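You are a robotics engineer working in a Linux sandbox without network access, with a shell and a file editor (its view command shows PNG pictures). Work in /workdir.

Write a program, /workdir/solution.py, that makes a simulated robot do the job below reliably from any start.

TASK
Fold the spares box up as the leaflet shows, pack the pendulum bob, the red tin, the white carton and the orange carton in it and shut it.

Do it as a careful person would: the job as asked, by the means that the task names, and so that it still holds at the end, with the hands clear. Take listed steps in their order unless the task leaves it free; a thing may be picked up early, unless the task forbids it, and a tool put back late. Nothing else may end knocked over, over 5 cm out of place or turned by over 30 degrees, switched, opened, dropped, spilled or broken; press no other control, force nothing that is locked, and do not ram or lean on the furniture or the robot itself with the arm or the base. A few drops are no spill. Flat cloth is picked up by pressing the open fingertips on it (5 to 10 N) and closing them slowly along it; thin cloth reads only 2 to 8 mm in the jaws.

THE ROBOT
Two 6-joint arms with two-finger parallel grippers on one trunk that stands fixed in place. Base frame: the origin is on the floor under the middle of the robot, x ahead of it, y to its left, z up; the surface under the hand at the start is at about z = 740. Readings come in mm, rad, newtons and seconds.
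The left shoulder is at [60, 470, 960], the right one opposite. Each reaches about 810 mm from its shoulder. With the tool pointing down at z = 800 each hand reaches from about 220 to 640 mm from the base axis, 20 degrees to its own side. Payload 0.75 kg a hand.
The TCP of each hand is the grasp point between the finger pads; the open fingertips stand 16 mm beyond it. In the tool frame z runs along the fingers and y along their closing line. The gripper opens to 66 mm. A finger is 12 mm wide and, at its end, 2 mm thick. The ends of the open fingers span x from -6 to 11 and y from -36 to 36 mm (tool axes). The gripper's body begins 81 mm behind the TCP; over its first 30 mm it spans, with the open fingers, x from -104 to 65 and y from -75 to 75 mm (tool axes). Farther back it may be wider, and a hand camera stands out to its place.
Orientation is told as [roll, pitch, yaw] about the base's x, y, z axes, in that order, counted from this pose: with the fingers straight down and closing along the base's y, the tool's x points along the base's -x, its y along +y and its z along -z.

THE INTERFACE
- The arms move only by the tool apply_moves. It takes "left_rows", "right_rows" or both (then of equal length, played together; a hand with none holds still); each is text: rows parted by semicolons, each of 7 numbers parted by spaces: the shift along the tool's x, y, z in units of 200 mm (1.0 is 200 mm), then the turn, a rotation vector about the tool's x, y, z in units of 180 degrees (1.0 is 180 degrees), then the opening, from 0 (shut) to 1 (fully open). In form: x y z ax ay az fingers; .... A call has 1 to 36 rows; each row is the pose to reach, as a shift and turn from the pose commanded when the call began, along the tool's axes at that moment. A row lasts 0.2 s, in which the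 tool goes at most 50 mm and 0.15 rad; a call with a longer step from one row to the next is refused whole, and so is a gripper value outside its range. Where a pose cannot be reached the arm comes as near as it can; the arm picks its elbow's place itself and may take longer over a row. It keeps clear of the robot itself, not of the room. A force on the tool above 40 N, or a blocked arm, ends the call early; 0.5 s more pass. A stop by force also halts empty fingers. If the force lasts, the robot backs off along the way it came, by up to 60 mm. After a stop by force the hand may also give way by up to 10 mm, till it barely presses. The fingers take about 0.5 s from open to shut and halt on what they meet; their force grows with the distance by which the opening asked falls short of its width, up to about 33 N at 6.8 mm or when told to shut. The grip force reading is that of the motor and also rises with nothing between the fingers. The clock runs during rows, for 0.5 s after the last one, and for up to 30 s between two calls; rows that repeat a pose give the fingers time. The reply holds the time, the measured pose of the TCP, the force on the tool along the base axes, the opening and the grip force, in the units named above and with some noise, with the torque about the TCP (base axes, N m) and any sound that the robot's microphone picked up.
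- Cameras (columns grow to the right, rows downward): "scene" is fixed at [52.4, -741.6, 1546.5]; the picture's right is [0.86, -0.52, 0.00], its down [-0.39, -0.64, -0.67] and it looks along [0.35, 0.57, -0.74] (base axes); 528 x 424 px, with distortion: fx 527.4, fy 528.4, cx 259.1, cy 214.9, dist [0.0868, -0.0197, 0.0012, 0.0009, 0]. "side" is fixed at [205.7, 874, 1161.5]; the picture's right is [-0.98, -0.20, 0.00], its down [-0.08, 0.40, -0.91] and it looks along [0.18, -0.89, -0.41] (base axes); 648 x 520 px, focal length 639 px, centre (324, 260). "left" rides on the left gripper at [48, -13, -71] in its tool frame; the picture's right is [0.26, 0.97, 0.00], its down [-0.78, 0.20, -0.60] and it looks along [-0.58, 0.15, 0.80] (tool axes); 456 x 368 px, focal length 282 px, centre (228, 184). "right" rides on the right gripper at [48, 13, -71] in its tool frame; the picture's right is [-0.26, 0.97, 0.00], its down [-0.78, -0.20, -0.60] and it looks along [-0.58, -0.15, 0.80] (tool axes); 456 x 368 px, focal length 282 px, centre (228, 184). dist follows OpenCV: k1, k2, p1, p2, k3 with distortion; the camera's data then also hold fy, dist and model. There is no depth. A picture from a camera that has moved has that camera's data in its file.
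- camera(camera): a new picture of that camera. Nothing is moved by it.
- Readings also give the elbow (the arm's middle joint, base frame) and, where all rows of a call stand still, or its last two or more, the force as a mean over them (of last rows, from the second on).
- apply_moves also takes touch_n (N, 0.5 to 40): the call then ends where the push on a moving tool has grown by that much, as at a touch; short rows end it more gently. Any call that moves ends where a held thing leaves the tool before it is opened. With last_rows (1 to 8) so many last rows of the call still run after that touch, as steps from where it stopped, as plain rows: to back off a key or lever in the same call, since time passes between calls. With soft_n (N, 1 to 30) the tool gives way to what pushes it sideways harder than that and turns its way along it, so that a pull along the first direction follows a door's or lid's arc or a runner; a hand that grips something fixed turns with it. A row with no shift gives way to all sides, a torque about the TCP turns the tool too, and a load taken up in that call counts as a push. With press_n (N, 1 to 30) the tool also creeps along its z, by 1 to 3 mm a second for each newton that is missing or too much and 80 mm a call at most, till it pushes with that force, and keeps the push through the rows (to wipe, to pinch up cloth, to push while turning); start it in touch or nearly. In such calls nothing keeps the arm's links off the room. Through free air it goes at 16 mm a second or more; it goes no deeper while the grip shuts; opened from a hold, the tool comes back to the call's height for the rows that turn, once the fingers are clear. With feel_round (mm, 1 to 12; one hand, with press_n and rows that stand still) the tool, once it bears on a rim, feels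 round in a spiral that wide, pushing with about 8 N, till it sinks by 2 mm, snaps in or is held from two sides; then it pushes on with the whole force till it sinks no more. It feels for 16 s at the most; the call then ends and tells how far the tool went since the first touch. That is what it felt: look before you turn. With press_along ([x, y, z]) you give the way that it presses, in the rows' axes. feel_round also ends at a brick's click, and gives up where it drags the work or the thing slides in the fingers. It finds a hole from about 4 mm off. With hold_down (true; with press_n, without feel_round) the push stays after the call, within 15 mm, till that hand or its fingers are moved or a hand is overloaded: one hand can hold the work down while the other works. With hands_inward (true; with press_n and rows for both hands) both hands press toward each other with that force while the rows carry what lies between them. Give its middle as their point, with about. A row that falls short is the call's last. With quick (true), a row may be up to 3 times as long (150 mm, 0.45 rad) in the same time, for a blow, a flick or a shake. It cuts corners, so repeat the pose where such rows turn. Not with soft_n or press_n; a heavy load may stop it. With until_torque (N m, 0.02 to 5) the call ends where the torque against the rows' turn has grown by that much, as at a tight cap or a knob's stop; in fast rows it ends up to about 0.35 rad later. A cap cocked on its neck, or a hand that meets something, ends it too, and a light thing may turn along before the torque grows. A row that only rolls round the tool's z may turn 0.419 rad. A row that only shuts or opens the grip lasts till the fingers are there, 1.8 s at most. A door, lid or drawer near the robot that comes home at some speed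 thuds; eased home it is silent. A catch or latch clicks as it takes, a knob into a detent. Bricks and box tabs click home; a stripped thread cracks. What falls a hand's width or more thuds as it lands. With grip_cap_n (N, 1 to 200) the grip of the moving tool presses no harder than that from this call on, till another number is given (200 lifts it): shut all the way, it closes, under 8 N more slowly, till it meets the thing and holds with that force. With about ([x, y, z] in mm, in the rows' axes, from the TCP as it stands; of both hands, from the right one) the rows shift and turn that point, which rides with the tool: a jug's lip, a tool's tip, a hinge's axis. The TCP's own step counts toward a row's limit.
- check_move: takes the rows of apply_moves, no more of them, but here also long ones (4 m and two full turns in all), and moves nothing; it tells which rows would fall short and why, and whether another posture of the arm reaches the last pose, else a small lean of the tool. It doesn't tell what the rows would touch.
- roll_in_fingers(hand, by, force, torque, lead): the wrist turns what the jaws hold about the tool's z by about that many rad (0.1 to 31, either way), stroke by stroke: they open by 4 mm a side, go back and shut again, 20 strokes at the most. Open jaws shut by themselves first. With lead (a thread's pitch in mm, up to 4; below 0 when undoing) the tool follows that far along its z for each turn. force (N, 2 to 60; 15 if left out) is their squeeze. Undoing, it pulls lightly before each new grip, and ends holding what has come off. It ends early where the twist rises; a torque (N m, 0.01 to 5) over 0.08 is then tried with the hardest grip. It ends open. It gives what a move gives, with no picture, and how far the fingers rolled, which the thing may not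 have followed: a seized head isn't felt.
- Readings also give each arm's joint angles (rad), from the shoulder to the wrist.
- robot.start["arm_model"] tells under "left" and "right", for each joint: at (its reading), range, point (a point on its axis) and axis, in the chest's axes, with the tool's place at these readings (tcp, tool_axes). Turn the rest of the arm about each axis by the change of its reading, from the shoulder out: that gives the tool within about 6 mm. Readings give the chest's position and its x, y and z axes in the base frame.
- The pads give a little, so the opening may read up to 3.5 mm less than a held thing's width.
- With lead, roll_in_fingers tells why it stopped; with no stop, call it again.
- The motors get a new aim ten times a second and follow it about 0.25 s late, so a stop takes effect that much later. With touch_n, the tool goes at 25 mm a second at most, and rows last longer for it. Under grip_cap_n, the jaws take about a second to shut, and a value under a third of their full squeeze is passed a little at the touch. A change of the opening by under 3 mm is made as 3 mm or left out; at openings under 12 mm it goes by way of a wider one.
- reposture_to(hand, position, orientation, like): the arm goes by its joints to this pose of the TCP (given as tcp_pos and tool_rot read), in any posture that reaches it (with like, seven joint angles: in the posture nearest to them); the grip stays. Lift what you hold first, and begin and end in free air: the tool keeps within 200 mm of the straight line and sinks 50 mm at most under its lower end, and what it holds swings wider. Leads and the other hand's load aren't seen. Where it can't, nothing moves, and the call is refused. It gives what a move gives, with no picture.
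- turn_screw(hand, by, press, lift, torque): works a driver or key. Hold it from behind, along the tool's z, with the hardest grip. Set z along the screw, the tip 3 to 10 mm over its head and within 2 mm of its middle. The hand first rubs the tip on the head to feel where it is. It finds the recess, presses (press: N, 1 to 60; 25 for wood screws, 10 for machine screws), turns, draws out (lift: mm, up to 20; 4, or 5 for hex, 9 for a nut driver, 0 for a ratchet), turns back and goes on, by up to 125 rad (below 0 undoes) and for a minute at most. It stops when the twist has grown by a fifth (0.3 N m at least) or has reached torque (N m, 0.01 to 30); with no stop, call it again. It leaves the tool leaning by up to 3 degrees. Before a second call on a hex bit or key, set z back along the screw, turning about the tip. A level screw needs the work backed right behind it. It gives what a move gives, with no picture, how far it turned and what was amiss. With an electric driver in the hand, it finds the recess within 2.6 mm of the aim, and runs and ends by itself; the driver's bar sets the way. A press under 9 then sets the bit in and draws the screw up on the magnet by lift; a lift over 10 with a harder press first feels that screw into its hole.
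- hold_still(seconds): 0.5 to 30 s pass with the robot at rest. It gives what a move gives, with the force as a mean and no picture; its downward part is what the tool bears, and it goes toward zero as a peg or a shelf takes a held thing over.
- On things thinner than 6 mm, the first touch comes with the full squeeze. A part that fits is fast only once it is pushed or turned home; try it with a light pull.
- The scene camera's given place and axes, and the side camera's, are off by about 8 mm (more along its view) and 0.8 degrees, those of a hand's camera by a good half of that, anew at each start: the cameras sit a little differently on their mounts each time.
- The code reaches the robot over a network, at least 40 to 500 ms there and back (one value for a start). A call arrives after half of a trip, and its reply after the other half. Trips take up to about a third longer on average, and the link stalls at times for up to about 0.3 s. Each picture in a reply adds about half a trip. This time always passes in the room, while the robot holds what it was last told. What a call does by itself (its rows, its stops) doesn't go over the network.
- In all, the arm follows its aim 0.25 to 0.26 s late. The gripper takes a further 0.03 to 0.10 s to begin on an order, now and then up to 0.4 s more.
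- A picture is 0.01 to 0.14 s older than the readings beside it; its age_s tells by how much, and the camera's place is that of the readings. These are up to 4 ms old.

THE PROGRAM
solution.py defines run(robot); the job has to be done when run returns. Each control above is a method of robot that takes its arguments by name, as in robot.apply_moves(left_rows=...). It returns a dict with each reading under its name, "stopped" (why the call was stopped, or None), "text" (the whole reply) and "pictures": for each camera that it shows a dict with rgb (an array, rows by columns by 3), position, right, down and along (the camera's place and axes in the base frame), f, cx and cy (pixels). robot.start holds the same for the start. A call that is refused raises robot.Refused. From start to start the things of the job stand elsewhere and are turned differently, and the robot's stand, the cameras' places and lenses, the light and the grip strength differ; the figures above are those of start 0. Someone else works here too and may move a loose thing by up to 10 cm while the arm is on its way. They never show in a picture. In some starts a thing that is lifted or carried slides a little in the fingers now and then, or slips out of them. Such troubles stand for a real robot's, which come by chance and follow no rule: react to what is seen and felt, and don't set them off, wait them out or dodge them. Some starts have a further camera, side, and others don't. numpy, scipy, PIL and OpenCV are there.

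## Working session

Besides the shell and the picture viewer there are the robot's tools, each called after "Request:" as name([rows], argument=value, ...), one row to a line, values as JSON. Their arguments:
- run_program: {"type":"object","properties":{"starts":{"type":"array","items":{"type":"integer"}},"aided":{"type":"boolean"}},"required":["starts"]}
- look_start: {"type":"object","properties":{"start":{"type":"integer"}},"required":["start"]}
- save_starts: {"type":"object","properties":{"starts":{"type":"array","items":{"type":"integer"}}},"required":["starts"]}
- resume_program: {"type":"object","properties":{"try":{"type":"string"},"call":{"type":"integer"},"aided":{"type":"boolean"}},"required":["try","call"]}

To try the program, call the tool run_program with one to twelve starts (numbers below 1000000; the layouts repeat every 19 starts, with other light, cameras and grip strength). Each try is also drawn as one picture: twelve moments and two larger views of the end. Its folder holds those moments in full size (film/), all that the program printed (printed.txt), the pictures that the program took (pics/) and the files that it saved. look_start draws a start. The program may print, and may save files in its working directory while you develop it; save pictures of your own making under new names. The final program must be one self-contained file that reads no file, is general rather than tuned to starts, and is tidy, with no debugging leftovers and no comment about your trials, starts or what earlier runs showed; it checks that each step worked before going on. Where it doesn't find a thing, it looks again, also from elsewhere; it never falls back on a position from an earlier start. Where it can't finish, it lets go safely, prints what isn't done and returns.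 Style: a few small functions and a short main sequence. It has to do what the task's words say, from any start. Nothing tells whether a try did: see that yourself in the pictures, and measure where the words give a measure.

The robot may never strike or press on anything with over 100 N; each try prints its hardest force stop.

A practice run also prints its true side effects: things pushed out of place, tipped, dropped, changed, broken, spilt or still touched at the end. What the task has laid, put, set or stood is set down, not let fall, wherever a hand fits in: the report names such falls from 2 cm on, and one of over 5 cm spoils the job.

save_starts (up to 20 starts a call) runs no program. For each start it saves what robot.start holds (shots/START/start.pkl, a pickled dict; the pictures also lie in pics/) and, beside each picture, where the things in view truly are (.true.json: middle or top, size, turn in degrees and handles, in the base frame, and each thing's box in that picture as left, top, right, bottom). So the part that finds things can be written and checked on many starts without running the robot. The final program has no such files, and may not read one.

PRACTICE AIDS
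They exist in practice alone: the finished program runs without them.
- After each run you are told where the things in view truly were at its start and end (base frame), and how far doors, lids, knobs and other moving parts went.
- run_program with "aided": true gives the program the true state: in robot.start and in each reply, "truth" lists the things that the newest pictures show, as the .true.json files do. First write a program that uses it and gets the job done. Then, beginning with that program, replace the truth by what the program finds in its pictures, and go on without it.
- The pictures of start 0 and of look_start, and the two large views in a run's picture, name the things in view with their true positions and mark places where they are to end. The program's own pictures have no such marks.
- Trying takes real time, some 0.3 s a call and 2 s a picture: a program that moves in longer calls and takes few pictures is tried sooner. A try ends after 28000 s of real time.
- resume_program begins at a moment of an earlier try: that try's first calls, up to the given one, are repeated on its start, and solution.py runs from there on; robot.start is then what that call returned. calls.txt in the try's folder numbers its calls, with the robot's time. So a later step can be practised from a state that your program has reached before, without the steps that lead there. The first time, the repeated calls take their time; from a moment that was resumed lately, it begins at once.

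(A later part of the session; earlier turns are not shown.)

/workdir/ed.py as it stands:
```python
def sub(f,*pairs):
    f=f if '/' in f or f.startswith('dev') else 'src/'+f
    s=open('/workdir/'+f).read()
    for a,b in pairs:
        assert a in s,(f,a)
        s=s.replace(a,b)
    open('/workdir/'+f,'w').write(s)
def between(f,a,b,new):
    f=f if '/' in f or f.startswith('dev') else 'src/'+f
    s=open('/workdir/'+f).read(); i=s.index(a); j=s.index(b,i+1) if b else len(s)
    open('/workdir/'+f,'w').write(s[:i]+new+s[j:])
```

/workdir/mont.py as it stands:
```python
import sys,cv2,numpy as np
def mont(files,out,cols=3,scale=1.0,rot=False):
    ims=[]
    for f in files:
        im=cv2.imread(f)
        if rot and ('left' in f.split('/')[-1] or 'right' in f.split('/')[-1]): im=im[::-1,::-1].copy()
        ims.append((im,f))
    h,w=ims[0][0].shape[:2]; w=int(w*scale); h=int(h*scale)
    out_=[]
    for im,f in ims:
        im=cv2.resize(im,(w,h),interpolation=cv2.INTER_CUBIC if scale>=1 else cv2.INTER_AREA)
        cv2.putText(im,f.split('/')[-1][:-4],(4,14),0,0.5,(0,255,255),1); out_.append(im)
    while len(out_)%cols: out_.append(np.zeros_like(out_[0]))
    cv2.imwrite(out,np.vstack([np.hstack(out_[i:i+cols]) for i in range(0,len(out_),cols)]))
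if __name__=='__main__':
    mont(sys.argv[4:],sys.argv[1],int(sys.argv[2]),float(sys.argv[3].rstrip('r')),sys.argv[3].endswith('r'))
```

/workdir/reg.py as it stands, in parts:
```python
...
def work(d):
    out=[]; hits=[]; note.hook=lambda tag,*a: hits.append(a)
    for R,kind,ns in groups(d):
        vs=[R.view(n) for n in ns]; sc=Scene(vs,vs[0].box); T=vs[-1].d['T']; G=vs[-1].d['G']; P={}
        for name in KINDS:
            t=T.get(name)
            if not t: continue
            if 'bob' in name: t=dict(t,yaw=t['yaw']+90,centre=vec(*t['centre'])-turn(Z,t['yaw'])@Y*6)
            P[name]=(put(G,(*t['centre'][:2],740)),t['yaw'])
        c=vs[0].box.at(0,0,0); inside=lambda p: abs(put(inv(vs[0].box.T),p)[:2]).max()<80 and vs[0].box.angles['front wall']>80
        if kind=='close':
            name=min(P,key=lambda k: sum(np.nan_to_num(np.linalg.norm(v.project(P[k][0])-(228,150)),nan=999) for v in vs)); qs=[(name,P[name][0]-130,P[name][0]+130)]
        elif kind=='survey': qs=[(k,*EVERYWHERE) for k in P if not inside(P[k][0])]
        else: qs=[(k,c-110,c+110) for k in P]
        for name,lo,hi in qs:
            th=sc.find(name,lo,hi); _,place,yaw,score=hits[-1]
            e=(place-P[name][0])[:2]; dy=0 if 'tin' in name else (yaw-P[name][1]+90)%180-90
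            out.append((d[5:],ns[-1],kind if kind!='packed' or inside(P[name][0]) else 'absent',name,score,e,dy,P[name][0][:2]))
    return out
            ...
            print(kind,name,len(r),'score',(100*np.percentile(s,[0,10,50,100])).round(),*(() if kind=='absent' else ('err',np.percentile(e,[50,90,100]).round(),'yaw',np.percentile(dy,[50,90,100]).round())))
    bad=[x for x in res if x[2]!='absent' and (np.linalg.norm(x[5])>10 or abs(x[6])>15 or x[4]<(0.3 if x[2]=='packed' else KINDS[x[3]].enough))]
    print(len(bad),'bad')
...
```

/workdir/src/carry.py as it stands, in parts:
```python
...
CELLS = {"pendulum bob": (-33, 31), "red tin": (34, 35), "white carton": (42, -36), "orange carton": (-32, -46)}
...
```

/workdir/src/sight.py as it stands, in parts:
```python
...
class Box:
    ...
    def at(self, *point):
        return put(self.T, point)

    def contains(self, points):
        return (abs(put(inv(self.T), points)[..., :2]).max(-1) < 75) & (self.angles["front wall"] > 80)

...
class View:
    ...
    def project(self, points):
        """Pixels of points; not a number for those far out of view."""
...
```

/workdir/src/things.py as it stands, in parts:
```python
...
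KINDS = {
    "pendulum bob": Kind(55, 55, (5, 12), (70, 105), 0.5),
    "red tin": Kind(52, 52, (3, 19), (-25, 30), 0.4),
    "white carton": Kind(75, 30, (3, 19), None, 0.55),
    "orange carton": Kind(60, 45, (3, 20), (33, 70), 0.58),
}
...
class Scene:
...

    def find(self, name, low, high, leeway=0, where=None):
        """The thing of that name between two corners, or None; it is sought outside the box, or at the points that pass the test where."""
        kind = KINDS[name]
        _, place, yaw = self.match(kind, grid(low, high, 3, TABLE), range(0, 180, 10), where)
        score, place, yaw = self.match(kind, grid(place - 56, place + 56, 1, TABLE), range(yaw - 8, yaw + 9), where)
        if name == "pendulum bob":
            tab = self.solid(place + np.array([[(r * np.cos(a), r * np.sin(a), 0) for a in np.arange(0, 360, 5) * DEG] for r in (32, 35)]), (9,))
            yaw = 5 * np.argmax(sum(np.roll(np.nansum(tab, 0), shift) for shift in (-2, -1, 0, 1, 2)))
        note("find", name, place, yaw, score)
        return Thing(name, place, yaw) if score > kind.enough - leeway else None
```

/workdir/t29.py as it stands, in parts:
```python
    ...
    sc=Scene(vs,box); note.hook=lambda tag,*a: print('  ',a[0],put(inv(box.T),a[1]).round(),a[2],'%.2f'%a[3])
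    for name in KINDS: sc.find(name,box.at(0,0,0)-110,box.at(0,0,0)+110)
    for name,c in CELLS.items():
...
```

```bash
cd /workdir && cat src/fold.py
```

```text
from carry import *

LIFTS = {"inner wall": (0, 142.3, 47.2), "left side": (86.5, -30, 49.5), "right side": (-86.5, -30, 49.5)}
WALLS = {"front wall": ((0, 83, 12), X, 8.5), "left side": ((87.5, -20, 22), Y, 3), "right side": ((-87.5, -20, 22), Y, 3)}
WIDEST = GAP + 1.6
SKEW = -3
FAR_SIDE, NEAR_SIDE, BACK_EARS, FRONT, ROLLING, PACKING = (362, -170), (382, -170), (368, -172), (368, -100), (368, -22), (368, 45)


def slide(job, goal, place, opening):
    """Press two fingertips on a place of the box and slide it to a goal."""
    arm, box = job.right, job.box

    def spot(T, lift=0, push=np.zeros(3)):
        R = T[:3, :3] @ aimed(flip * Y, lean(X, slant))
        return hand(put(T, (*place, CARD + 1 + lift)), R, opening / GAP, 0, push)
    for slant, flip in product((12, 24, 36), (1, -1)):
        if arm.strain(spot(box.T, 80), spot(box.T), spot(goal), spot(goal, 80)) < 2.5:
            break
    arm.travel(spot(box.T, 80))
    arm.move(spot(box.T, 10), spot(box.T), spot(box.T, 0, -13 * Z), step=20)
    on_box, aim, onward = put(inv(box.T), arm.tip()), box.T, goal
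    for _ in range(3):
        short = (put(goal, on_box) - arm.tip()) * (1, 1, 0)
        if aim is not box.T:
            if np.linalg.norm(short) < 4:
                break
            onward = frame(short * min(1, 15 / np.linalg.norm(short))) @ aim
        pull = 5 * short / max(np.linalg.norm(short), 5)
        arm.move(*[spot(blend(aim, onward, t), 0, pull - 13 * Z) for t in np.linspace(0.1, 1, 10)], step=10, spin=3)
        aim = onward
    aim = frame((arm.tip() - put(goal, on_box)) * (1, 1, 0)) @ goal
    arm.move(spot(aim, 0, -13 * Z), spot(aim), spot(aim, 12), spot(aim, 80), step=20, free=True)
    job.know(Box(aim, box.angles))


class Hold:
    """A hand that holds the box by one of its upright walls."""

    def __init__(self, arm, box, wall, slant):
        self.arm, self.box, self.wall = arm, box, wall
        self.point, along, self.thickness = WALLS[wall]
        self.R = min((aimed(flip * np.cross(Z, along), lean(along, slant)) for flip in (1, -1)),
                     key=lambda R: arm.strain(hand(box.at(*self.point), box.T[:3, :3] @ R, 0.5)))

    def __enter__(self):
        self.arm.travel(self.spot(0.55, 85), stay=True)
        self.arm.move(self.spot(0.55), self.spot(0.55), *[self.spot(0)] * 4, step=16)
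        note("hold", self.arm)
        if not 0.25 < self.arm.width / self.thickness < 1.7:
            self.__exit__()
            raise Stuck(f"the {self.wall} could not be gripped")
        return self

    def __exit__(self, *_):
        self.arm.move(self.spot(0), *[self.spot(0.55)] * 3, self.spot(0.55, 85), step=20, free=True)
        self.arm.rest()

    def spot(self, grip=0, lift=0, tilt=0, press=0):
        """The hand's Spot, with the box tilted about its back edge."""
        T = frame(Z * (lift + tilt / 20)) @ self.box.T @ about(-86.5 * Y, turn(X, tilt))
        return hand(put(T, self.point), T[:3, :3] @ self.R, grip, 0, -Z * press)

    def drag(self, place, yaw=0):
        self.box = Box(frame((*place, TABLE), turn(Z, yaw)), self.box.angles)
        self.arm.move(self.spot(), self.spot(press=8), step=10, spin=3)
        return self.box.T


def place_box(job, place):
    """Bring the box to a working place and square it: by a side once one is up; until then a big turn is tried by the far back ear."""
    walls = [name for name in ("right side", "left side") if job.box.angles[name] > 70]
    for attempt in range(7):
        askew = abs(SKEW - heading(job.box.along(1, 0, 0)))
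        if np.linalg.norm(job.box.T[:2, 3] - place) < max(12, 4 * attempt) and (askew < 4 + attempt or attempt > 2 and not walls):
            return
        if walls:
            with Hold(job.right, job.box, walls[0], 10) as hold:
                job.know(Box(hold.drag(place, SKEW), job.box.angles))
        else:
            by_ear = askew > 8 and attempt < 2 and job.box.angles["left side"] < 3
            slide(job, frame((*place, TABLE), turn(Z, SKEW)), *(((111, -112), 42) if by_ear else ((0, -10), 60)))
        job.see(job.right, -30)
    raise Stuck("the box could not be brought into reach")


class Straddle:
    """A hand astride a crease: the heel finger pins the flat card inside it, the other one works the panel outside."""

    def __init__(self, arm, box, name):
        *place, self.length = LIFTS[name]
        out = np.cross(Z, PANELS[name].axis)
        self.arm, self.name, self.out = arm, name, box.along(*out)
        self.H = box.T @ frame((*place, 0), np.column_stack([out, np.cross(Z, out), Z]))
        strains = {}
        for self.heel in (1, -1):
            strains[self.heel] = arm.strain(self.spot(10, -4, 60), self.spot(10, 25, 60))
        self.heel = min(strains, key=strains.get)

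    def axes(self, tilt):
        return aimed(-self.heel * self.out, lean(self.out, tilt))

    def spot(self, inside, tilt, width, squeeze=0, height=CARD, press=0, pull=0):
        push = -Z * press * np.interp(tilt, (20, 45), (1, 0.7)) - self.out * pull
        spot = hand(put(self.H, (-inside, 0, height)), self.axes(tilt), max(width - 1.6, 0) / GAP, self.heel, push)
        return spot._replace(grip=max(spot.grip - squeeze / GAP, 0))

    def edge(self, inside, angle):
        """How far the panel's edge is from the heel, and at what tilt."""
        c, s = cos_sin(angle)
        x, z = inside + self.length * c + 1.5 * s, self.length * s - 1.5 * c - 1.5
        return np.hypot(x, z), np.arctan2(z, x) / DEG


def pinch_up(fingers, last, pin=None):
    """Pinch a flat panel between its edge and the heel, which creeps on to last mm inside the crease, and roll the hand over the heel."""
    arm, length, spot = fingers.arm, fingers.length, fingers.spot
    first, press = min(WIDEST - length - 4, 16), 18
    wide, (pull, firm) = first + length + 4, (10, 14) if pin else (2, 11.5)

    def go(*way, **options):
        return pin.bear(arm, way, **options) if pin else arm.move(*way, **options)
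    arm.travel(spot(first, -4, wide, height=75))
    arm.move(spot(first, -4, wide, height=12), spot(first, -4, wide), spot(first, -4, wide, press=14), step=14)
    go(*[spot(first + (last - first) * t, 1.5 * t - 4, wide + (length + last - wide) * t, 4 * t, press=press, pull=pull * t / 2) for t in np.linspace(0.2, 1, 5)])
    for angle in (0, 2, 6, 11, 17, 23, 29, 35, 40, 45):
        tighter = arm.read("grasp_force") < firm and arm.width + 1.6 > length + 1.5
        press = max(min(press, press + 30 - np.linalg.norm(arm.read("wrist_force"))), 12)
        width, tilt = fingers.edge(last, angle)
        calm = go(spot(last, max(tilt, -2.5), width, press=press, pull=pull)._replace(grip=arm.grip - tighter * 3.1 / GAP))
        if not calm or angle > 5 and arm.read("grasp_force") < 1.5:
            break
    note(f"rolled {angle} {press:.0f}", arm)
    free = spot(last + 4, tilt, WIDEST, height=9)
    go(*[spot(last, tilt, arm.width + 1.6, height=height)._replace(grip=arm.grip) for height in (CARD, 6)], free, free, step=8)
    arm.move(free._replace(T=frame(Z * 55) @ free.T @ frame(-Z * 25)), free=True)


class Pin:
    """A hand that pins the base with its fingertips, leaning back out of the other one's way."""

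    def __init__(self, arm, box, v, slant):
        back = box.along(0, 1 if arm.side == "left" else -1, 0)
        R = aimed(np.cross(Z, back), lean(-back, slant))
        self.arm, self.at = arm, box.at(0, v, CARD + 5 * np.sin(slant * DEG))
        self.R = max((R, R @ turn(Z, 180)), key=lambda axes: axes[2, 0])

    def __enter__(self):
        self.arm.travel(self.lifted(95), stay=True)
        self.arm.move(self.lifted(10), self.lifted(0), self.against(np.zeros(3)), step=20)
        return self

    def __exit__(self, *_):
        self.arm.move(self.lifted(0), self.lifted(15), self.lifted(110), step=20, free=True)
        self.arm.rest()

    def lifted(self, height):
        return hand(self.at + Z * height, self.R, 0.3)

    def against(self, force):
        """The Spot that takes most of a force which the other hand puts on the blank."""
        return hand(self.at, self.R, 0.3, 0, -0.7 * force * (1, 1, 0) - Z * 16)

    def bear(self, arm, way, **options):
        """Let the other arm work along a way, and push back meanwhile."""
        return arm.rig.move({arm: way, self.arm: [self.against(spot.load[:3]) for spot in way]}, **options)


def sweep(fingers, pin, angle, goal):
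    """Push a raised side far over with the outer finger and keep it there, so that it springs back upright."""
    arm, length = fingers.arm, fingers.length

    def spot(bend, clear=0, lift=0, push=1):
        c, s = cos_sin(bend)
        lever = np.interp(bend, (angle, 100), (length, length - 12))
        x, z = (length if bend < 90 else lever) * c + 1.5 * s, max(length * s - 13, 2) if bend < 90 else lever * s + 1.5 - 1.5 * c
        force = push * fingers.H[:3, :3] @ vec(-6.5 * (s if bend > 90 else 1), 0, 6.5 * min(c, 0))
        return hand(put(fingers.H, (x + clear, 0, z + lift)), fingers.axes(0), np.interp(bend, (30, 80), (0.95, 0.5)), -fingers.heel, force)
    arm.travel(spot(angle, 7, 80, 0))
    arm.move(spot(angle, 7, 0, 0), spot(angle, 0, 0, 0), step=14)
    pin.bear(arm, [spot(bend) for bend in np.linspace(angle, goal, 21)])
    note("swept", arm)
    arm.rig.robot.hold_still(seconds=30)
    pin.bear(arm, [spot(bend, push=0) for bend in np.linspace(goal, 60, 8)])
    arm.move(spot(60, 5, 60, 0), free=True)


def fold_side(job, name, place, goal):
    """Pinch a side up until a finger gets behind it, and sweep it over."""
    ears = {name.replace("side", end): (-12, 0, 12) for end in ("front ear", "back ear")}
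    for _ in range(3):
        place_box(job, place)
        with Pin(job.left, job.box, 60, 40) as pin:
            job.see(job.right, -60)
            for _ in range(4):
                if job.box.angles[name] < 15:
                    pinch_up(Straddle(job.right, job.box, name), 7, pin)
                    job.see(job.right, -60, {name: (0, 16, 36)})
            if job.box.angles[name] >= 15:
                sweep(Straddle(job.right, job.box, name), pin, job.box.angles[name], goal)
        job.see(job.right, -20, {name: (0, 84, 108), **ears})
        if job.box.angles[name] > 74:
            return
    raise Stuck(f"the {name} is not folded up")


def twist_ear(arm, pin, box, name):
    """Take an ear loosely between the fingers and twist it round, far enough for it to spring back square."""
    u, v = np.sign(PANELS[name].outline[0])
    hinge, start = box.at(88 * u, 83.3 * v, 24), box.angles[name]

    def spot(bend, width, lift=0):
        c, s = cos_sin(bend)
        R = aimed(flip * box.along(u * c, v * s, 0), lean(arm.out_to(hinge), slant))
        return hand(hinge + box.along(-42 * u * s, 42 * v * c, lift), R, width / GAP)
    for slant, flip in product(range(0, 30, 5), (1, -1)):
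        way = [spot(bend, 8) for bend in np.linspace(start, 160, 24)]
        if arm.reaches(spot(start, 48, 65), *way):
            break
    arm.travel(spot(start, 48, 65))
    arm.move(spot(start, 48), spot(start, 28), spot(start, 8), spot(start, 8), step=14)
    pin.bear(arm, way, spin=7.5)
    note("twisted", arm)
    pin.bear(arm, [spot(bend, 8) for bend in np.linspace(150, 82, 11)] + [spot(82, 24)] * 2, spin=7.5)
    arm.move(spot(82, 24, 65), free=True)


def fold_ears(job, end, arm, pin, v):
    """Fold both ears at one end of the box in."""
    with pin:
        job.see(arm, v)
        for name in (f"left {end} ear", f"right {end} ear"):
            for _ in range(3):
                if job.box.angles[name] < 55:
                    twist_ear(arm, pin, job.box, name)
                    job.see(arm, v, {name: (-10, 78, 78)})
            if job.box.angles[name] < 55:
                raise Stuck(f"the {name} is not folded in")


def lift_inner_wall(job):
    for _ in range(6):
        if job.box.angles["inner wall"] + job.box.angles["wall top"] > 9:
            return
        place_box(job, BACK_EARS)
        pinch_up(Straddle(job.right, job.box, "inner wall"), 4)
        job.see(job.right, 60, {"inner wall": (0, 12, 32)})
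    raise Stuck("the front could not be lifted")


def true_side(arm, pin, box, name):
    """Push a side that has sprung outward upright again with the shut fingers."""
    start, point = box.angles[name], (np.sign(PANELS[name].crease[0]) * 134, 45)
    out = arm.out_to(put(box.frames()[name], (*point, 0)))

    def spot(bend, clear=0, lift=0, push=0):
        T = box.bent({name: bend}).frames()[name]
        return hand(put(T, (*point, -8.5 - clear)) + R[:, 2] * 18 + Z * lift, R, 0, 0, T[:3, 2] * push)
    for slant, toward, yaw in product(range(0, 46, 9), (out, -X), (90, 120, 60, 150, 30, 180, 0)):
        R = aimed(turn(Z, yaw) @ out, lean(toward, slant))
        way = [spot(bend, push=1.5) for bend in np.linspace(start, 94, 5)]
        if arm.reaches(spot(start, 16, 60), spot(start, 16), *way[::2], spot(78, 0, 70)):
            break
    arm.travel(spot(start, 12, 60))
    arm.move(spot(start, 12), spot(start), step=20)
    pin.bear(arm, way)
    note("trued", arm)
    pin.bear(arm, [spot(bend) for bend in np.linspace(94, 78, 5)])
    arm.move(spot(78, 2, 30), spot(78, 2, 70), free=True)


class Front:
    """A hand at the front wall, its fingers closing across it."""

    def __init__(self, arm, box, *trial):
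        self.box, strains = box, {}
        for self.outer in (1, -1):
            strains[self.outer] = arm.strain(self.spot(*trial))
        self.outer = min(strains, key=strains.get)

    def spot(self, place, finger, width, slant, aside, push=(0, 0)):
        """The Spot with the outer (+1) or inner (-1) fingertip at a place, given as v and height."""
        v = self.box.along(0, 1, 0)
        R = aimed(self.outer * v, turn(v, -aside) @ lean(-v, slant))
        return hand(self.box.at(0, *place), R, max(width - 1.6, 0) / GAP, finger * self.outer, self.box.along(0, *push))


def scoop_front(arm, pin, box):
    """Scoop the front up by its raised edge and stand it up."""
    spot = Front(arm, box, (88, 85), 1, 36, 28, 15).spot

    def rising(bend, push=1):
        c, s = cos_sin(bend)
        push *= np.interp(bend, (15, 40, 90), (6, 4, 3))
        below = np.interp(bend, (5, 45), (8, 17))
        return spot((86.5 + 102 * c - below * np.interp(bend, (60, 90), (0.5, -0.1)), max(102 * s - below, 1)), 1, 36, 28, bend / 6, (-push, 0))
    arm.travel(spot((195, 70), 1, 36, 28, 0))
    arm.move(spot((195, 10), 1, 36, 28, 0), spot((195, 1), 1, 36, 28, 0), spot((195, 1), 1, 36, 28, 0, (0, -1)), step=14)
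    pin.bear(arm, [spot((185, 1), 1, 36, 28, 0, (-2, -1)), rising(5)], step=4)
    note("scoop", arm)
    pin.bear(arm, [rising(bend) for bend in (5, 5.5, 6, 7, 8, 9, 10.5, 12, *range(14, 97, 2))])
    note("up", arm)
    pin.bear(arm, [rising(bend, 0) for bend in range(90, 45, -8)])
    arm.move(spot((160, 125), 1, 36, 28, 8), free=True)


def crease_top(arm, box, depth):
    """Clamp the inner wall and the wall's narrow top flat between the jaws, take them down to the table and bend them over together."""
    front = Front(arm, box, (133, 3), -1, 5, 0, 0)
    start = box.angles["front wall"] + 0.47 * (box.angles["wall top"] + box.angles["inner wall"]) - 8

    def sleeve(bend, width, depth=depth, press=0):
        return front.spot(vec(86.5, 1.5) + 49 * vec(*cos_sin(bend)) - depth * vec(*cos_sin(60)), 0, width, 30, 0, (0, -press))

    def tilted(tilt, press=0):
        return front.spot((133.5, CARD), -1, 4.6, -tilt, 0, (0, -press))._replace(grip=0)
    arm.travel(sleeve(start, 54, -70))
    arm.move(sleeve(start, 54), sleeve(start, 30), sleeve(start, 14), *[sleeve(start, 0)] * 3, step=14)
    note("narrow", arm)
    arm.move(*[sleeve(start * (1 - t), 0, depth + t * (1 - depth), 9 * t * t) for t in np.linspace(0, 1, 10)])
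    note("flat", arm)
    if arm.tip(front.outer)[2] > TABLE + 7:
        arm.move(sleeve(start / 2, 0), sleeve(start, 0), *[sleeve(start, 54)] * 3, sleeve(start, 54, -70), step=14, free=True)
        return False
    arm.move(*[tilted(-30, 9)] * 3, *[tilted(tilt, 11) for tilt in (-15, 0, 12, 24, 33)], spin=3)
    note("bent", arm)
    clamped = 1.2 < arm.width < 4.5 and arm.read("grasp_force") > 8
    arm.rig.robot.hold_still(seconds=20)
    arm.move(tilted(0), front.spot((123, 15), -1, 30, 0, 0), spin=4, free=True)
    arm.move(front.spot((121, 105), -1, 30, 0, 0), free=True)
    return clamped


def roll_front(arm, pin, box):
    """Stand the front wall up, roll the inner wall over the ears with the inner finger, and squeeze it home."""
    front = Front(arm, box, (88, 85), 1, 36, 28, 8)

    def spot(place, finger, width, slant, push=(0, 0)):
        return front.spot(place, finger, width, slant, 8, push)

    def rolling(bend, ahead):
        c, s = cos_sin(bend)
        v, z = vec(80, 53) + 36 * vec(-s, c) + 1.5 * vec(c, s)
        slant = np.interp(bend, (90, 130), (34, 0))
        return spot((v, z - ahead), -1, (88 - v) / cos_sin(slant)[0], slant, (0, -6 * s))

    def standing(bend, push=0, back=0, lift=0):
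        c, s = cos_sin(bend)
        corner = vec(86.5 + back, 1.5 + lift) + 49 * vec(c, s) + 1.5 * vec(s, -c)
        return spot(np.maximum(corner - 10 * vec(*cos_sin(max(bend, 48))), 2), 1, 64, 42, (-push, 0))
    start = max(box.angles["front wall"] - 6, 8)
    arm.travel(standing(start, 0, 24, 90))
    arm.move(standing(start, 0, 24), standing(start, 0, 8), step=14)
    pin.bear(arm, [standing(bend, np.interp(bend, (start, start + 12, 86), (0, 6, 3))) for bend in np.linspace(start, 86, 26)])
    pin.bear(arm, [spot((54, 74), -1, 49, 42, (-2, 0)), spot((48, 62), -1, 53, 38, (-2, -1))], step=4)
    note("stood", arm)
    bend, ahead = 90, 0
    for _ in range(14):
        height = put(inv(box.T), arm.tip(-front.outer))[2]
        reached = 90 + np.arcsin(np.clip((54 - height) / 36, 0, 1)) / DEG
        if height < 24:
            break
        ahead = np.clip(ahead + (3 if reached < bend - 4 else -1), 0, 14)
        bend = reached + 12
        pin.bear(arm, [rolling(bend, ahead)], step=5, spin=3)
        note("roll", arm)
    squeeze_front(arm, front)


def squeeze_front(arm, front):
    """Squeeze the rolled wall shut, low down; then ease the grip and press down, so that the tabs slip into their slots."""
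    def spot(v, height, width, press=0):
        return front.spot((v, height), 1, width, 0, 8, (0, -press))
    wide = arm.width + 6
    arm.move(spot(90, 16, wide), spot(90, 6, wide, 2), step=4)
    note("low", arm)
    arm.move(*[spot(88, 6, width) for width in (*np.arange(wide, 12, -3.5), 0, 0, 0, 0, 0)])
    note("squeeze", arm)
    arm.move(*[spot(88, 6, 0, press) for press in (0, 0, 0, 0, 8, 14, 14, 14, 14, 0)], grip_cap_n=6)
    note("wiped", arm)
    arm.move(spot(89, 7, 10), *[spot(100, 10, 40)] * 2, step=3)
    note("release", arm)
    arm.move(spot(110, 110, 60), free=True, grip_cap_n=200)


def press_home(arm, box):
    """Press on the front wall's top, which drives the tabs into their slots."""
    def spot(lift, press=0):
        return hand(box.at(0, 82, 53 + lift), R, 0.6, 0, -Z * press)
    for slant, flip in product((0, 10, 20), (1, -1)):
        R = aimed(flip * box.along(1, 0, 0), lean(box.along(0, -1, 0), slant))
        if arm.strain(spot(50), spot(-15)) < 2:
            break
    arm.travel(spot(50))
    arm.move(spot(8), spot(0, 4), spot(-2, 12), spot(-2, 20), spot(-2, 20), step=10)
    note("home", arm)
    arm.move(spot(0), spot(50), free=True)


def stand_front(job):
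    """Bend the front wall up from the base."""
    for _ in range(3):
        lift_inner_wall(job)
        place_box(job, FRONT)
        with Pin(job.right, job.box, -35, 30) as pin:
            job.see(job.left, 90)
            scoop_front(job.left, pin, job.box)
        job.see(job.left, 90, {"front wall": (0, 42, 60), "inner wall": (0, 14, 34)})
        if job.box.angles["front wall"] > 25:
            return
    raise Stuck("the front wall could not be raised")


def bend_top(job):
    """Bend the front wall's narrow top over."""
    for depth in (4, -1, 2):
        place_box(job, ROLLING)
        job.see(job.left, 90)
        if crease_top(job.left, job.box, depth):
            return job.see(job.left, 90, {"front wall": (6, 13, 20), "wall top": (56, 64, 68), "inner wall": (8, 13, 18)})
        job.see(job.left, 90, {"front wall": (0, 36, 48), "wall top": (0, 8, 64), "inner wall": (0, 14, 34)})
    raise Stuck("the front wall's top could not be bent")


def front_stands(job):
    """The front wall stays up only once the inner wall is down."""
    job.see(job.left, 60, {"front wall": (10, 89, 90), "wall top": (50, 82, 82), "inner wall": (10, 98, 98)})
    return job.box.angles["front wall"] > 82


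def roll_in(job):
    """Set the sides upright and roll the inner wall in; true if the front wall then stands."""
    job.rig.heard = ""
    place_box(job, ROLLING)
    with Pin(job.right, job.box, -35, 30) as pin:
        job.see(job.left, 90)
        for name in ("left side", "right side"):
            if job.box.angles[name] < 83:
                true_side(job.left, pin, job.box, name)
                job.see(job.left, 90, {name: (70, 84, 94)})
        roll_front(job.left, pin, job.box)
    return front_stands(job)


def latch_front(job):
    """Press and squeeze the front wall until its tabs have clicked; false if it springs open instead."""
    for _ in range(3):
        press_home(job.left, job.box)
        if not front_stands(job) or "click" in job.rig.heard:
            break
        front = Front(job.left, job.box, (88, 85), 1, 36, 28, 8)
        job.left.travel(front.spot((90, 90), 1, 34, 0, 8))
        squeeze_front(job.left, front)
        if not front_stands(job):
            break
    return job.box.angles["front wall"] > 82


def fold_front(job):
    stand_front(job)
    bend_top(job)
    if not any(roll_in(job) and latch_front(job) for _ in range(5)):
        raise Stuck("the inner wall could not be rolled in")
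    square = dict.fromkeys(["left side", "right side", "left front ear", "right front ear", "front wall"], 89.3)
    job.know(job.box.bent({**square, "wall top": 82, "inner wall": 97}))
```

```bash
cd /workdir && python3 - <<'E'
import ed
ed.sub('./reg.py',
("            th=sc.find(name,lo,hi); _,place,yaw,score=hits[-1]",
"""            where=None
            if kind=='packed':
                others=[P[k][0] for k in P if k!=name and inside(P[k][0])]
                where=lambda p: np.all([vs[0].box.contains(p),*[np.linalg.norm((p-o)[...,:2],axis=-1)>32 for o in others]],0)
            th=sc.find(name,lo,hi,0,where); _,place,yaw,score=hits[-1]"""),
("            name=min(P,key=lambda k: sum(np.nan_to_num(np.linalg.norm(v.project(P[k][0])-(228,150)),nan=999) for v in vs));",
 "            name=min(P,key=lambda k: 9999*inside(P[k][0])+sum(np.nan_to_num(np.linalg.norm(v.project(P[k][0])-(228,150)),nan=999) for v in vs));"),
("(0.3 if x[2]=='packed' else KINDS[x[3]].enough)","(KINDS[x[3]].enough-0.15*(x[2]=='packed'))"))
ed.sub('./t29.py',
("    for name in KINDS: sc.find(name,box.at(0,0,0)-110,box.at(0,0,0)+110)",
"""    for k,name in enumerate(CELLS):
        filled=list(CELLS.values())[:k]
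        sc.find(name,box.at(0,0,0)-110,box.at(0,0,0)+110,0.15,lambda p: np.all([box.contains(p),*[np.linalg.norm(p-box.at(*c,0),axis=-1)>32 for c in filled]],0))"""))
E
python3 t29.py; ONLY=1 timeout 550 python3 reg.py '09[6789]' 14
```

```text
[2, 6, 8, 11, 13, 16, 18, 21, 23, 26, 28, 32, 35, 38, 40, 43, 45, 48, 50, 53, 55, 58]
[365.2  40.4] {'scene': array([0.9, 0.9, 1. ], dtype=float32), 'right': array([0.8, 0.9, 1. ], dtype=float32), 'left': array([0.8, 0.8, 1. ], dtype=float32), 'side': array([0.9, 0.9, 1. ], dtype=float32)}
   pendulum bob [-33.  29.   0.] 90 0.79
   red tin [37. 38.  0.] 0 0.80
   white carton [ 47. -34.   0.] 92 0.78
   orange carton [-0. 32.  0.] 11 0.04
     cell pendulum bob 0.87 74.0 0.96
     cell red tin 0.5 10.0 1.0
     cell white carton 0.06 -115.0 0.92
     cell orange carton 0.3 60.0 0.0
[2, 6, 8, 11, 13, 16, 18, 21, 23, 26, 28, 33, 35, 38, 40, 43, 45, 48, 50, 53, 55, 58]
[367.1  47.5] {'scene': array([1., 1., 1.], dtype=float32), 'right': array([1.1, 1. , 1. ], dtype=float32), 'left': array([1., 1., 1.], dtype=float32), 'side': array([1.1, 1. , 1. ], dtype=float32)}
   pendulum bob [-33.  37.   0.] 270 0.87
   red tin [40. 39.  0.] 0 0.79
   white carton [ 45. -30.   0.] 91 0.79
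   orange carton [-13.  59.   0.] 54 0.07
     cell pendulum bob 0.95 72.0 1.0
     cell red tin 0.83 10.0 1.0
     cell white carton 0.09 60.0 0.97
     cell orange carton 0.0 0.0 0.0
survey pendulum bob 75 score [73. 78. 82. 86.] err [3. 5. 5.] yaw [2. 5. 6.]
survey red tin 102 score [74. 79. 86. 90.] err [3. 6. 7.] yaw [0. 0. 0.]
survey white carton 52 score [45. 62. 77. 86.] err [  3.   6. 564.] yaw [ 1.  2. 33.]
survey orange carton 23 score [62. 62. 72. 79.] err [ 3. 10. 13.] yaw [ 1. 89. 90.]
close pendulum bob 23 score [78. 80. 83. 87.] err [3. 5. 6.] yaw [3. 4. 6.]
close red tin 27 score [83. 83. 85. 89.] err [4. 5. 6.] yaw [0. 0. 0.]
close white carton 24 score [10. 27. 88. 92.] err [  3.  18. 117.] yaw [ 0.  2. 35.]
close orange carton 23 score [22. 69. 76. 82.] err [ 3.  5. 32.] yaw [1. 1. 2.]
packed pendulum bob 51 score [77. 83. 85. 87.] err [2. 3. 3.] yaw [2. 4. 4.]
packed red tin 24 score [72. 76. 83. 88.] err [2. 4. 5.] yaw [0. 0. 0.]
packed white carton 74 score [71. 80. 84. 90.] err [3. 4. 5.] yaw [1. 1. 2.]
packed orange carton 103 score [52. 67. 79. 84.] err [1. 3. 4.] yaw [1. 1. 2.]
absent pendulum bob 52 score [0. 0. 0. 0.]
absent red tin 79 score [0. 0. 0. 0.]
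absent white carton 29 score [0. 0. 0. 0.]
12 bad
097_start30 654 survey orange carton 0.62 [  5. -10.] -90 [431. 492.]
097_start30 690 close white carton 0.12 [  6. -22.] 35 [324. 283.]
098_start42 740 close white carton 0.11 [101. -46.] -2 [277. 315.]
098_start42 768 close white carton 0.10 [108. -46.] -2 [277. 315.]
098_start45 628 survey white carton 0.45 [ 383. -414.] -33 [238. 270.]
098_start45 656 survey white carton 0.45 [ 381. -413.] -32 [238. 270.]
098_start45 786 close orange carton 0.22 [  2. -32.] 2 [349.  -3.]
098_start53 708 survey orange carton 0.62 [11. -7.] -89 [411. 369.]
099_start51 667 survey orange carton 0.62 [-6. -1.] 87 [433. 411.]
099_start52 640 survey orange carton 0.62 [-1. 10.] 89 [418. 431.]
099_start73 598 survey white carton 0.50 [-2.  1.] 1 [255. 303.]
099_start73 626 survey white carton 0.48 [-1.  1.] 2 [255. 303.]
```

```bash
cd /workdir && cat runs/117_start203/calls.txt | sed -n '640,800p' | cut -c1-170; ls runs/117_start203/pics | tr '\n' ' '
```

```text
640 1388.3 s apply_moves
641 1389.6 s apply_moves
642 1392.2 s apply_moves
643 1392.3 s camera
644 1395.5 s apply_moves
645 1395.5 s camera
646 1398.2 s apply_moves
647 1399.5 s apply_moves
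648 1401.1 s apply_moves
649 1402.7 s apply_moves
650 1403.8 s apply_moves
651 1406.0 s apply_moves
652 1406.0 s camera
653 1409.3 s apply_moves
654 1409.3 s camera
655 1412.7 s apply_moves
656 1415.1 s apply_moves
657 1421.4 s apply_moves
658 1423.7 s apply_moves
659 1425.8 s apply_moves
660 1427.4 s apply_moves
661 1429.3 s apply_moves
662 1430.4 s apply_moves
663 1431.2 s apply_moves
664 1432.0 s apply_moves
665 1432.7 s apply_moves
666 1433.5 s apply_moves
667 1434.2 s apply_moves
668 1435.1 s apply_moves
669 1435.8 s apply_moves
670 1436.6 s apply_moves
671 1437.5 s apply_moves
672 1439.5 s apply_moves
673 1443.1 s apply_moves
674 1445.9 s apply_moves
675 1447.4 s apply_moves
676 1448.8 s apply_moves
677 1451.0 s apply_moves
678 1455.5 s apply_moves
679 1459.1 s apply_moves
680 1459.2 s camera
681 1462.2 s apply_moves
682 1462.2 s camera
683 1466.3 s apply_moves
684 1471.3 s apply_moves
685 1474.3 s apply_moves
686 1475.4 s apply_moves
687 1478.0 s apply_moves
688 1482.8 s apply_moves
689 1487.5 s apply_moves
690 1487.6 s camera
691 1490.6 s apply_moves
692 1490.7 s camera
693 1497.7 s apply_moves
694 1499.9 s apply_moves
695 1503.5 s apply_moves
696 1503.5 s camera
697 1506.7 s apply_moves
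698 1506.8 s camera
699 1509.6 s apply_moves
700 1511.0 s apply_moves
701 1512.5 s apply_moves
702 1514.1 s apply_moves
703 1515.5 s apply_moves
704 1518.1 s apply_moves
705 1518.1 s camera
706 1521.3 s apply_moves
707 1521.4 s camera
708 1524.0 s apply_moves
709 1525.7 s apply_moves
710 1527.2 s apply_moves
711 1528.8 s apply_moves
712 1530.0 s apply_moves
713 1532.1 s apply_moves
714 1532.2 s camera
715 1535.2 s apply_moves
716 1535.2 s camera
717 1538.7 s apply_moves
718 1541.0 s apply_moves
719 1546.8 s apply_moves
720 1548.6 s apply_moves
721 1550.2 s apply_moves
722 1551.4 s apply_moves
723 1553.0 s apply_moves
724 1554.5 s apply_moves
725 1556.2 s apply_moves
726 1556.9 s apply_moves
727 1558.7 s apply_moves
728 1561.7 s apply_moves
729 1564.5 s apply_moves
730 1566.0 s apply_moves
731 1567.4 s apply_moves
732 1569.5 s apply_moves
733 1574.1 s apply_moves
734 1577.7 s apply_moves
735 1577.8 s camera
736 1581.0 s apply_moves
737 1581.0 s camera
738 1585.0 s apply_moves
739 1589.6 s apply_moves
740 1591.8 s apply_moves
741 1595.4 s apply_moves
742 1595.4 s camera
743 1598.6 s apply_moves
744 1598.7 s camera
745 1602.0 s apply_moves
746 1603.4 s apply_moves
747 1605.0 s apply_moves
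748 1606.5 s apply_moves
749 1607.9 s apply_moves
750 1612.7 s apply_moves
751 1612.7 s camera
752 1615.7 s apply_moves
753 1615.8 s camera
754 1618.4 s apply_moves
755 1620.0 s apply_moves
756 1621.5 s apply_moves
757 1623.1 s apply_moves
758 1624.2 s apply_moves
759 1626.4 s apply_moves
760 1626.5 s camera
761 1629.5 s apply_moves
762 1629.5 s camera
763 1632.9 s apply_moves
764 1635.3 s apply_moves
765 1641.1 s apply_moves
766 1642.8 s apply_moves
767 1644.9 s apply_moves
768 1646.0 s apply_moves
769 1647.4 s apply_moves
770 1648.6 s apply_moves
771 1649.9 s apply_moves
772 1651.1 s apply_moves
773 1652.7 s apply_moves
774 1655.5 s apply_moves
775 1658.2 s apply_moves
776 1659.8 s apply_moves
777 1661.2 s apply_moves
778 1663.3 s apply_moves
779 1668.0 s apply_moves
780 1671.6 s apply_moves
781 1671.6 s camera
782 1674.7 s apply_moves
783 1674.9 s camera
784 1679.0 s apply_moves
785 1683.6 s apply_moves
786 1685.5 s apply_moves
787 1689.1 s apply_moves
788 1689.2 s camera
789 1692.4 s apply_moves
790 1692.4 s camera
791 1695.0 s apply_moves
792 1696.6 s apply_moves
793 1698.2 s apply_moves
794 1699.7 s apply_moves
795 1700.9 s apply_moves
796 1703.0 s apply_moves
797 1703.1 s camera
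798 1706.3 s apply_moves
799 1706.4 s camera
800 1709.8 s apply_moves
000_left.json 000_left.png 000_right.json 000_right.png 000_scene.json 000_scene.png 000_side.json 000_side.png 001_scene.json 001_scene.png 002_right.json 002_right.png 005_right.json 005_right.png 008_right.json 008_right.png 010_right.json 010_right.png 013_right.json 013_right.png 015_right.json 015_right.png 018_right.json 018_right.png 020_right.json 020_right.png 023_right.json 023_right.png 025_right.json 025_right.png 028_right.json 028_right.png 032_left.json 032_left.png 035_left.json 035_left.png 037_left.json 037_left.png 039_left.json 039_left.png 042_left.json 042_left.png 044_left.json 044_left.png 047_left.json 047_left.png 049_left.json 049_left.png 052_left.json 052_left.png 054_left.json 054_left.png 057_left.json 057_left.png 059_left.json 059_left.png 063_right.json 063_right.png 066_right.json 066_right.png 069_right.json 069_right.png 071_right.json 071_right.png 075_left.json 075_left.png 078_left.json 078_left.png 080_left.json 080_left.png 084_right.json 084_right.png 087_right.json 087_right.png 089_right.json 089_right.png 093_left.json 093_left.png 095_left.json 095_left.png 098_left.json 098_left.png 100_left.json 100_left.png 103_left.json 103_left.png 105_left.json 105_left.png 109_right.json 109_right.png 111_right.json 111_right.png 113_right.json 113_right.png 117_left.json 117_left.png 119_left.json 119_left.png 121_left.json 121_left.png 124_left.json 124_left.png 126_left.json 126_left.png 134_left.json 134_left.png 137_left.json 137_left.png 139_left.json 139_left.png 141_left.json 141_left.png 145_right.json 145_right.png 147_right.json 147_right.png 149_right.json 149_right.png 151_right.json 151_right.png 155_left.json 155_left.png 157_left.json 157_left.png 166_left.json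 166_left.png 168_left.json 168_left.png 171_left.json 171_left.png 173_left.json 173_left.png 176_right.json 176_right.png 179_right.json 179_right.png 181_right.json 181_right.png 183_right.json 183_right.png 187_left.json 187_left.png 189_left.json 189_left.png 191_left.json 191_left.png 194_right.json 194_right.png 196_right.json 196_right.png 199_right.json 199_right.png 202_left.json 202_left.png 204_left.json 204_left.png 206_left.json 206_left.png 209_left.json 209_left.png 211_left.json 211_left.png 218_left.json 218_left.png 221_left.json 221_left.png 223_left.json 223_left.png 225_left.json 225_left.png 228_right.json 228_right.png 231_right.json 231_right.png 233_right.json 233_right.png 235_right.json 235_right.png 238_left.json 238_left.png 240_left.json 240_left.png 249_left.json 249_left.png 251_left.json 251_left.png 254_left.json 254_left.png 256_left.json 256_left.png 259_right.json 259_right.png 261_right.json 261_right.png 263_right.json 263_right.png 265_right.json 265_right.png 269_left.json 269_left.png 271_left.json 271_left.png 279_left.json 279_left.png 282_left.json 282_left.png 284_left.json 284_left.png 286_left.json 286_left.png 289_right.json 289_right.png 291_right.json 291_right.png 293_right.json 293_right.png 296_right.json 296_right.png 299_left.json 299_left.png 301_left.json 301_left.png 310_left.json 310_left.png 312_left.json 312_left.png 314_left.json 314_left.png 316_left.json 316_left.png 319_right.json 319_right.png 321_right.json 321_right.png 324_right.json 324_right.png 326_right.json 326_right.png 329_left.json 329_left.png 331_left.json 331_left.png 333_left.json 333_left.png 336_right.json 336_right.png 338_right.json 338_right.png 341_right.json 341_right.png 344_left.json 344_left.png 346_left.json 346_left.png 348_left.json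 348_left.png 350_left.json 350_left.png 352_left.json 352_left.png 354_left.json 354_left.png 358_right.json 358_right.png 360_right.json 360_right.png 362_right.json 362_right.png 365_left.json 365_left.png 367_left.json 367_left.png 369_left.json 369_left.png 372_right.json 372_right.png 374_right.json 374_right.png 382_right.json 382_right.png 384_right.json 384_right.png 386_right.json 386_right.png 388_right.json 388_right.png 390_right.json 390_right.png 392_right.json 392_right.png 394_right.json 394_right.png 396_right.json 396_right.png 398_right.json 398_right.png 400_right.json 400_right.png 404_left.json 404_left.png 406_left.json 406_left.png 408_left.json 408_left.png 410_left.json 410_left.png 412_left.json 412_left.png 414_left.json 414_left.png 416_left.json 416_left.png 418_left.json 418_left.png 422_right.json 422_right.png 424_right.json 424_right.png 442_right.json 442_right.png 444_right.json 444_right.png 462_right.json 462_right.png 464_right.json 464_right.png 475_right.json 475_right.png 477_right.json 477_right.png 484_right.json 484_right.png 486_right.json 486_right.png 492_right.json 492_right.png 494_right.json 494_right.png 511_right.json 511_right.png 513_right.json 513_right.png 524_right.json 524_right.png 526_right.json 526_right.png 533_right.json 533_right.png 535_right.json 535_right.png 540_right.json 540_right.png 543_right.json 543_right.png 550_right.json 550_right.png 552_right.json 552_right.png 559_right.json 559_right.png 561_right.json 561_right.png 580_right.json 580_right.png 582_right.json 582_right.png 599_right.json 599_right.png 601_right.json 601_right.png 609_right.json 609_right.png 611_right.json 611_right.png 615_left.json 615_left.png 617_left.json 617_left.png 625_left.json 625_left.png 627_left.json 627_left.png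 635_left.json 635_left.png 637_left.json 637_left.png 644_left.json 644_left.png 646_left.json 646_left.png 657_left.json 657_left.png 660_left.json 660_left.png 668_right.json 668_right.png 670_right.json 670_right.png 673_left.json 673_left.png 675_left.json 675_left.png 685_left.json 685_left.png 687_left.json 687_left.png 692_left.json 692_left.png 694_left.json 694_left.png 701_left.json 701_left.png 703_left.json 703_left.png 710_left.json 710_left.png 712_left.json 712_left.png 739_left.json 739_left.png 741_left.json 741_left.png 749_right.json 749_right.png 751_right.json 751_right.png 756_left.json 756_left.png 758_left.json 758_left.png 765_left.json 765_left.png 767_left.json 767_left.png 774_left.json 774_left.png 776_left.json 776_left.png 795_left.json 795_left.png 797_left.json 797_left.png 803_left.json 803_left.png 805_left.json 805_left.png 812_left.json 812_left.png 814_left.json 814_left.png 821_left.json 821_left.png 823_left.json 823_left.png 843_left.json 843_left.png 845_left.json 845_left.png 850_left.json 850_left.png 852_left.json 852_left.png 859_left.json 859_left.png 861_left.json 861_left.png 881_left.json 881_left.png 883_left.json 883_left.png 892_right.json 892_right.png 894_right.json 894_right.png 898_left.json 898_left.png 900_left.json 900_left.png 907_left.json 907_left.png 909_left.json 909_left.png 916_left.json 916_left.png 918_left.json 918_left.png 937_left.json 937_left.png 939_left.json 939_left.png 
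```

```bash
cd /workdir && python3 mont.py v/a.png 4 0.8 runs/117_start203/pics/{685,687,692,694,701,703,710,712,739,741,756,758}_left.png && python3 mont.py v/b.png 4 0.8 runs/097_start30/pics/{688,690}_left.png runs/098_start42/pics/{738,740}_left.png runs/099_start73/pics/{596,598}_left.png runs/099_start51/pics/{665,667}_left.png; ls runs/099_start73/pics | grep -E '^59' | tr '\n' ' '
```

```text
590_right.json 590_right.png 592_right.json 592_right.png [ WARN:0@0.007] global loadsave.cpp:275 findDecoder imread_('runs/097_start30/pics/688_left.png'): can't open/read file: check file path/integrity
[ WARN:0@0.007] global loadsave.cpp:275 findDecoder imread_('runs/097_start30/pics/690_left.png'): can't open/read file: check file path/integrity
[ WARN:0@0.007] global loadsave.cpp:275 findDecoder imread_('runs/098_start42/pics/738_left.png'): can't open/read file: check file path/integrity
[ WARN:0@0.007] global loadsave.cpp:275 findDecoder imread_('runs/098_start42/pics/740_left.png'): can't open/read file: check file path/integrity
[ WARN:0@0.007] global loadsave.cpp:275 findDecoder imread_('runs/099_start73/pics/596_left.png'): can't open/read file: check file path/integrity
[ WARN:0@0.007] global loadsave.cpp:275 findDecoder imread_('runs/099_start73/pics/598_left.png'): can't open/read file: check file path/integrity
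[ WARN:0@0.007] global loadsave.cpp:275 findDecoder imread_('runs/099_start51/pics/665_left.png'): can't open/read file: check file path/integrity
[ WARN:0@0.007] global loadsave.cpp:275 findDecoder imread_('runs/099_start51/pics/667_left.png'): can't open/read file: check file path/integrity
Traceback (most recent call last):
  File "/workdir/mont.py", line 16, in <module>
    mont(sys.argv[4:],sys.argv[1],int(sys.argv[2]),float(sys.argv[3].rstrip('r')),sys.argv[3].endswith('r'))
    ~~~~^^^^^^^^^^^^^^^^^^^^^^^^^^^^^^^^^^^^^^^^^^^^^^^^^^^^^^^^^^^^^^^^^^^^^^^^^^^^^^^^^^^^^^^^^^^^^^^^^^^^
  File "/workdir/mont.py", line 8, in mont
    h,w=ims[0][0].shape[:2]; w=int(w*scale); h=int(h*scale)
        ^^^^^^^^^^^^^^^
AttributeError: 'NoneType' object has no attribute 'shape'
```

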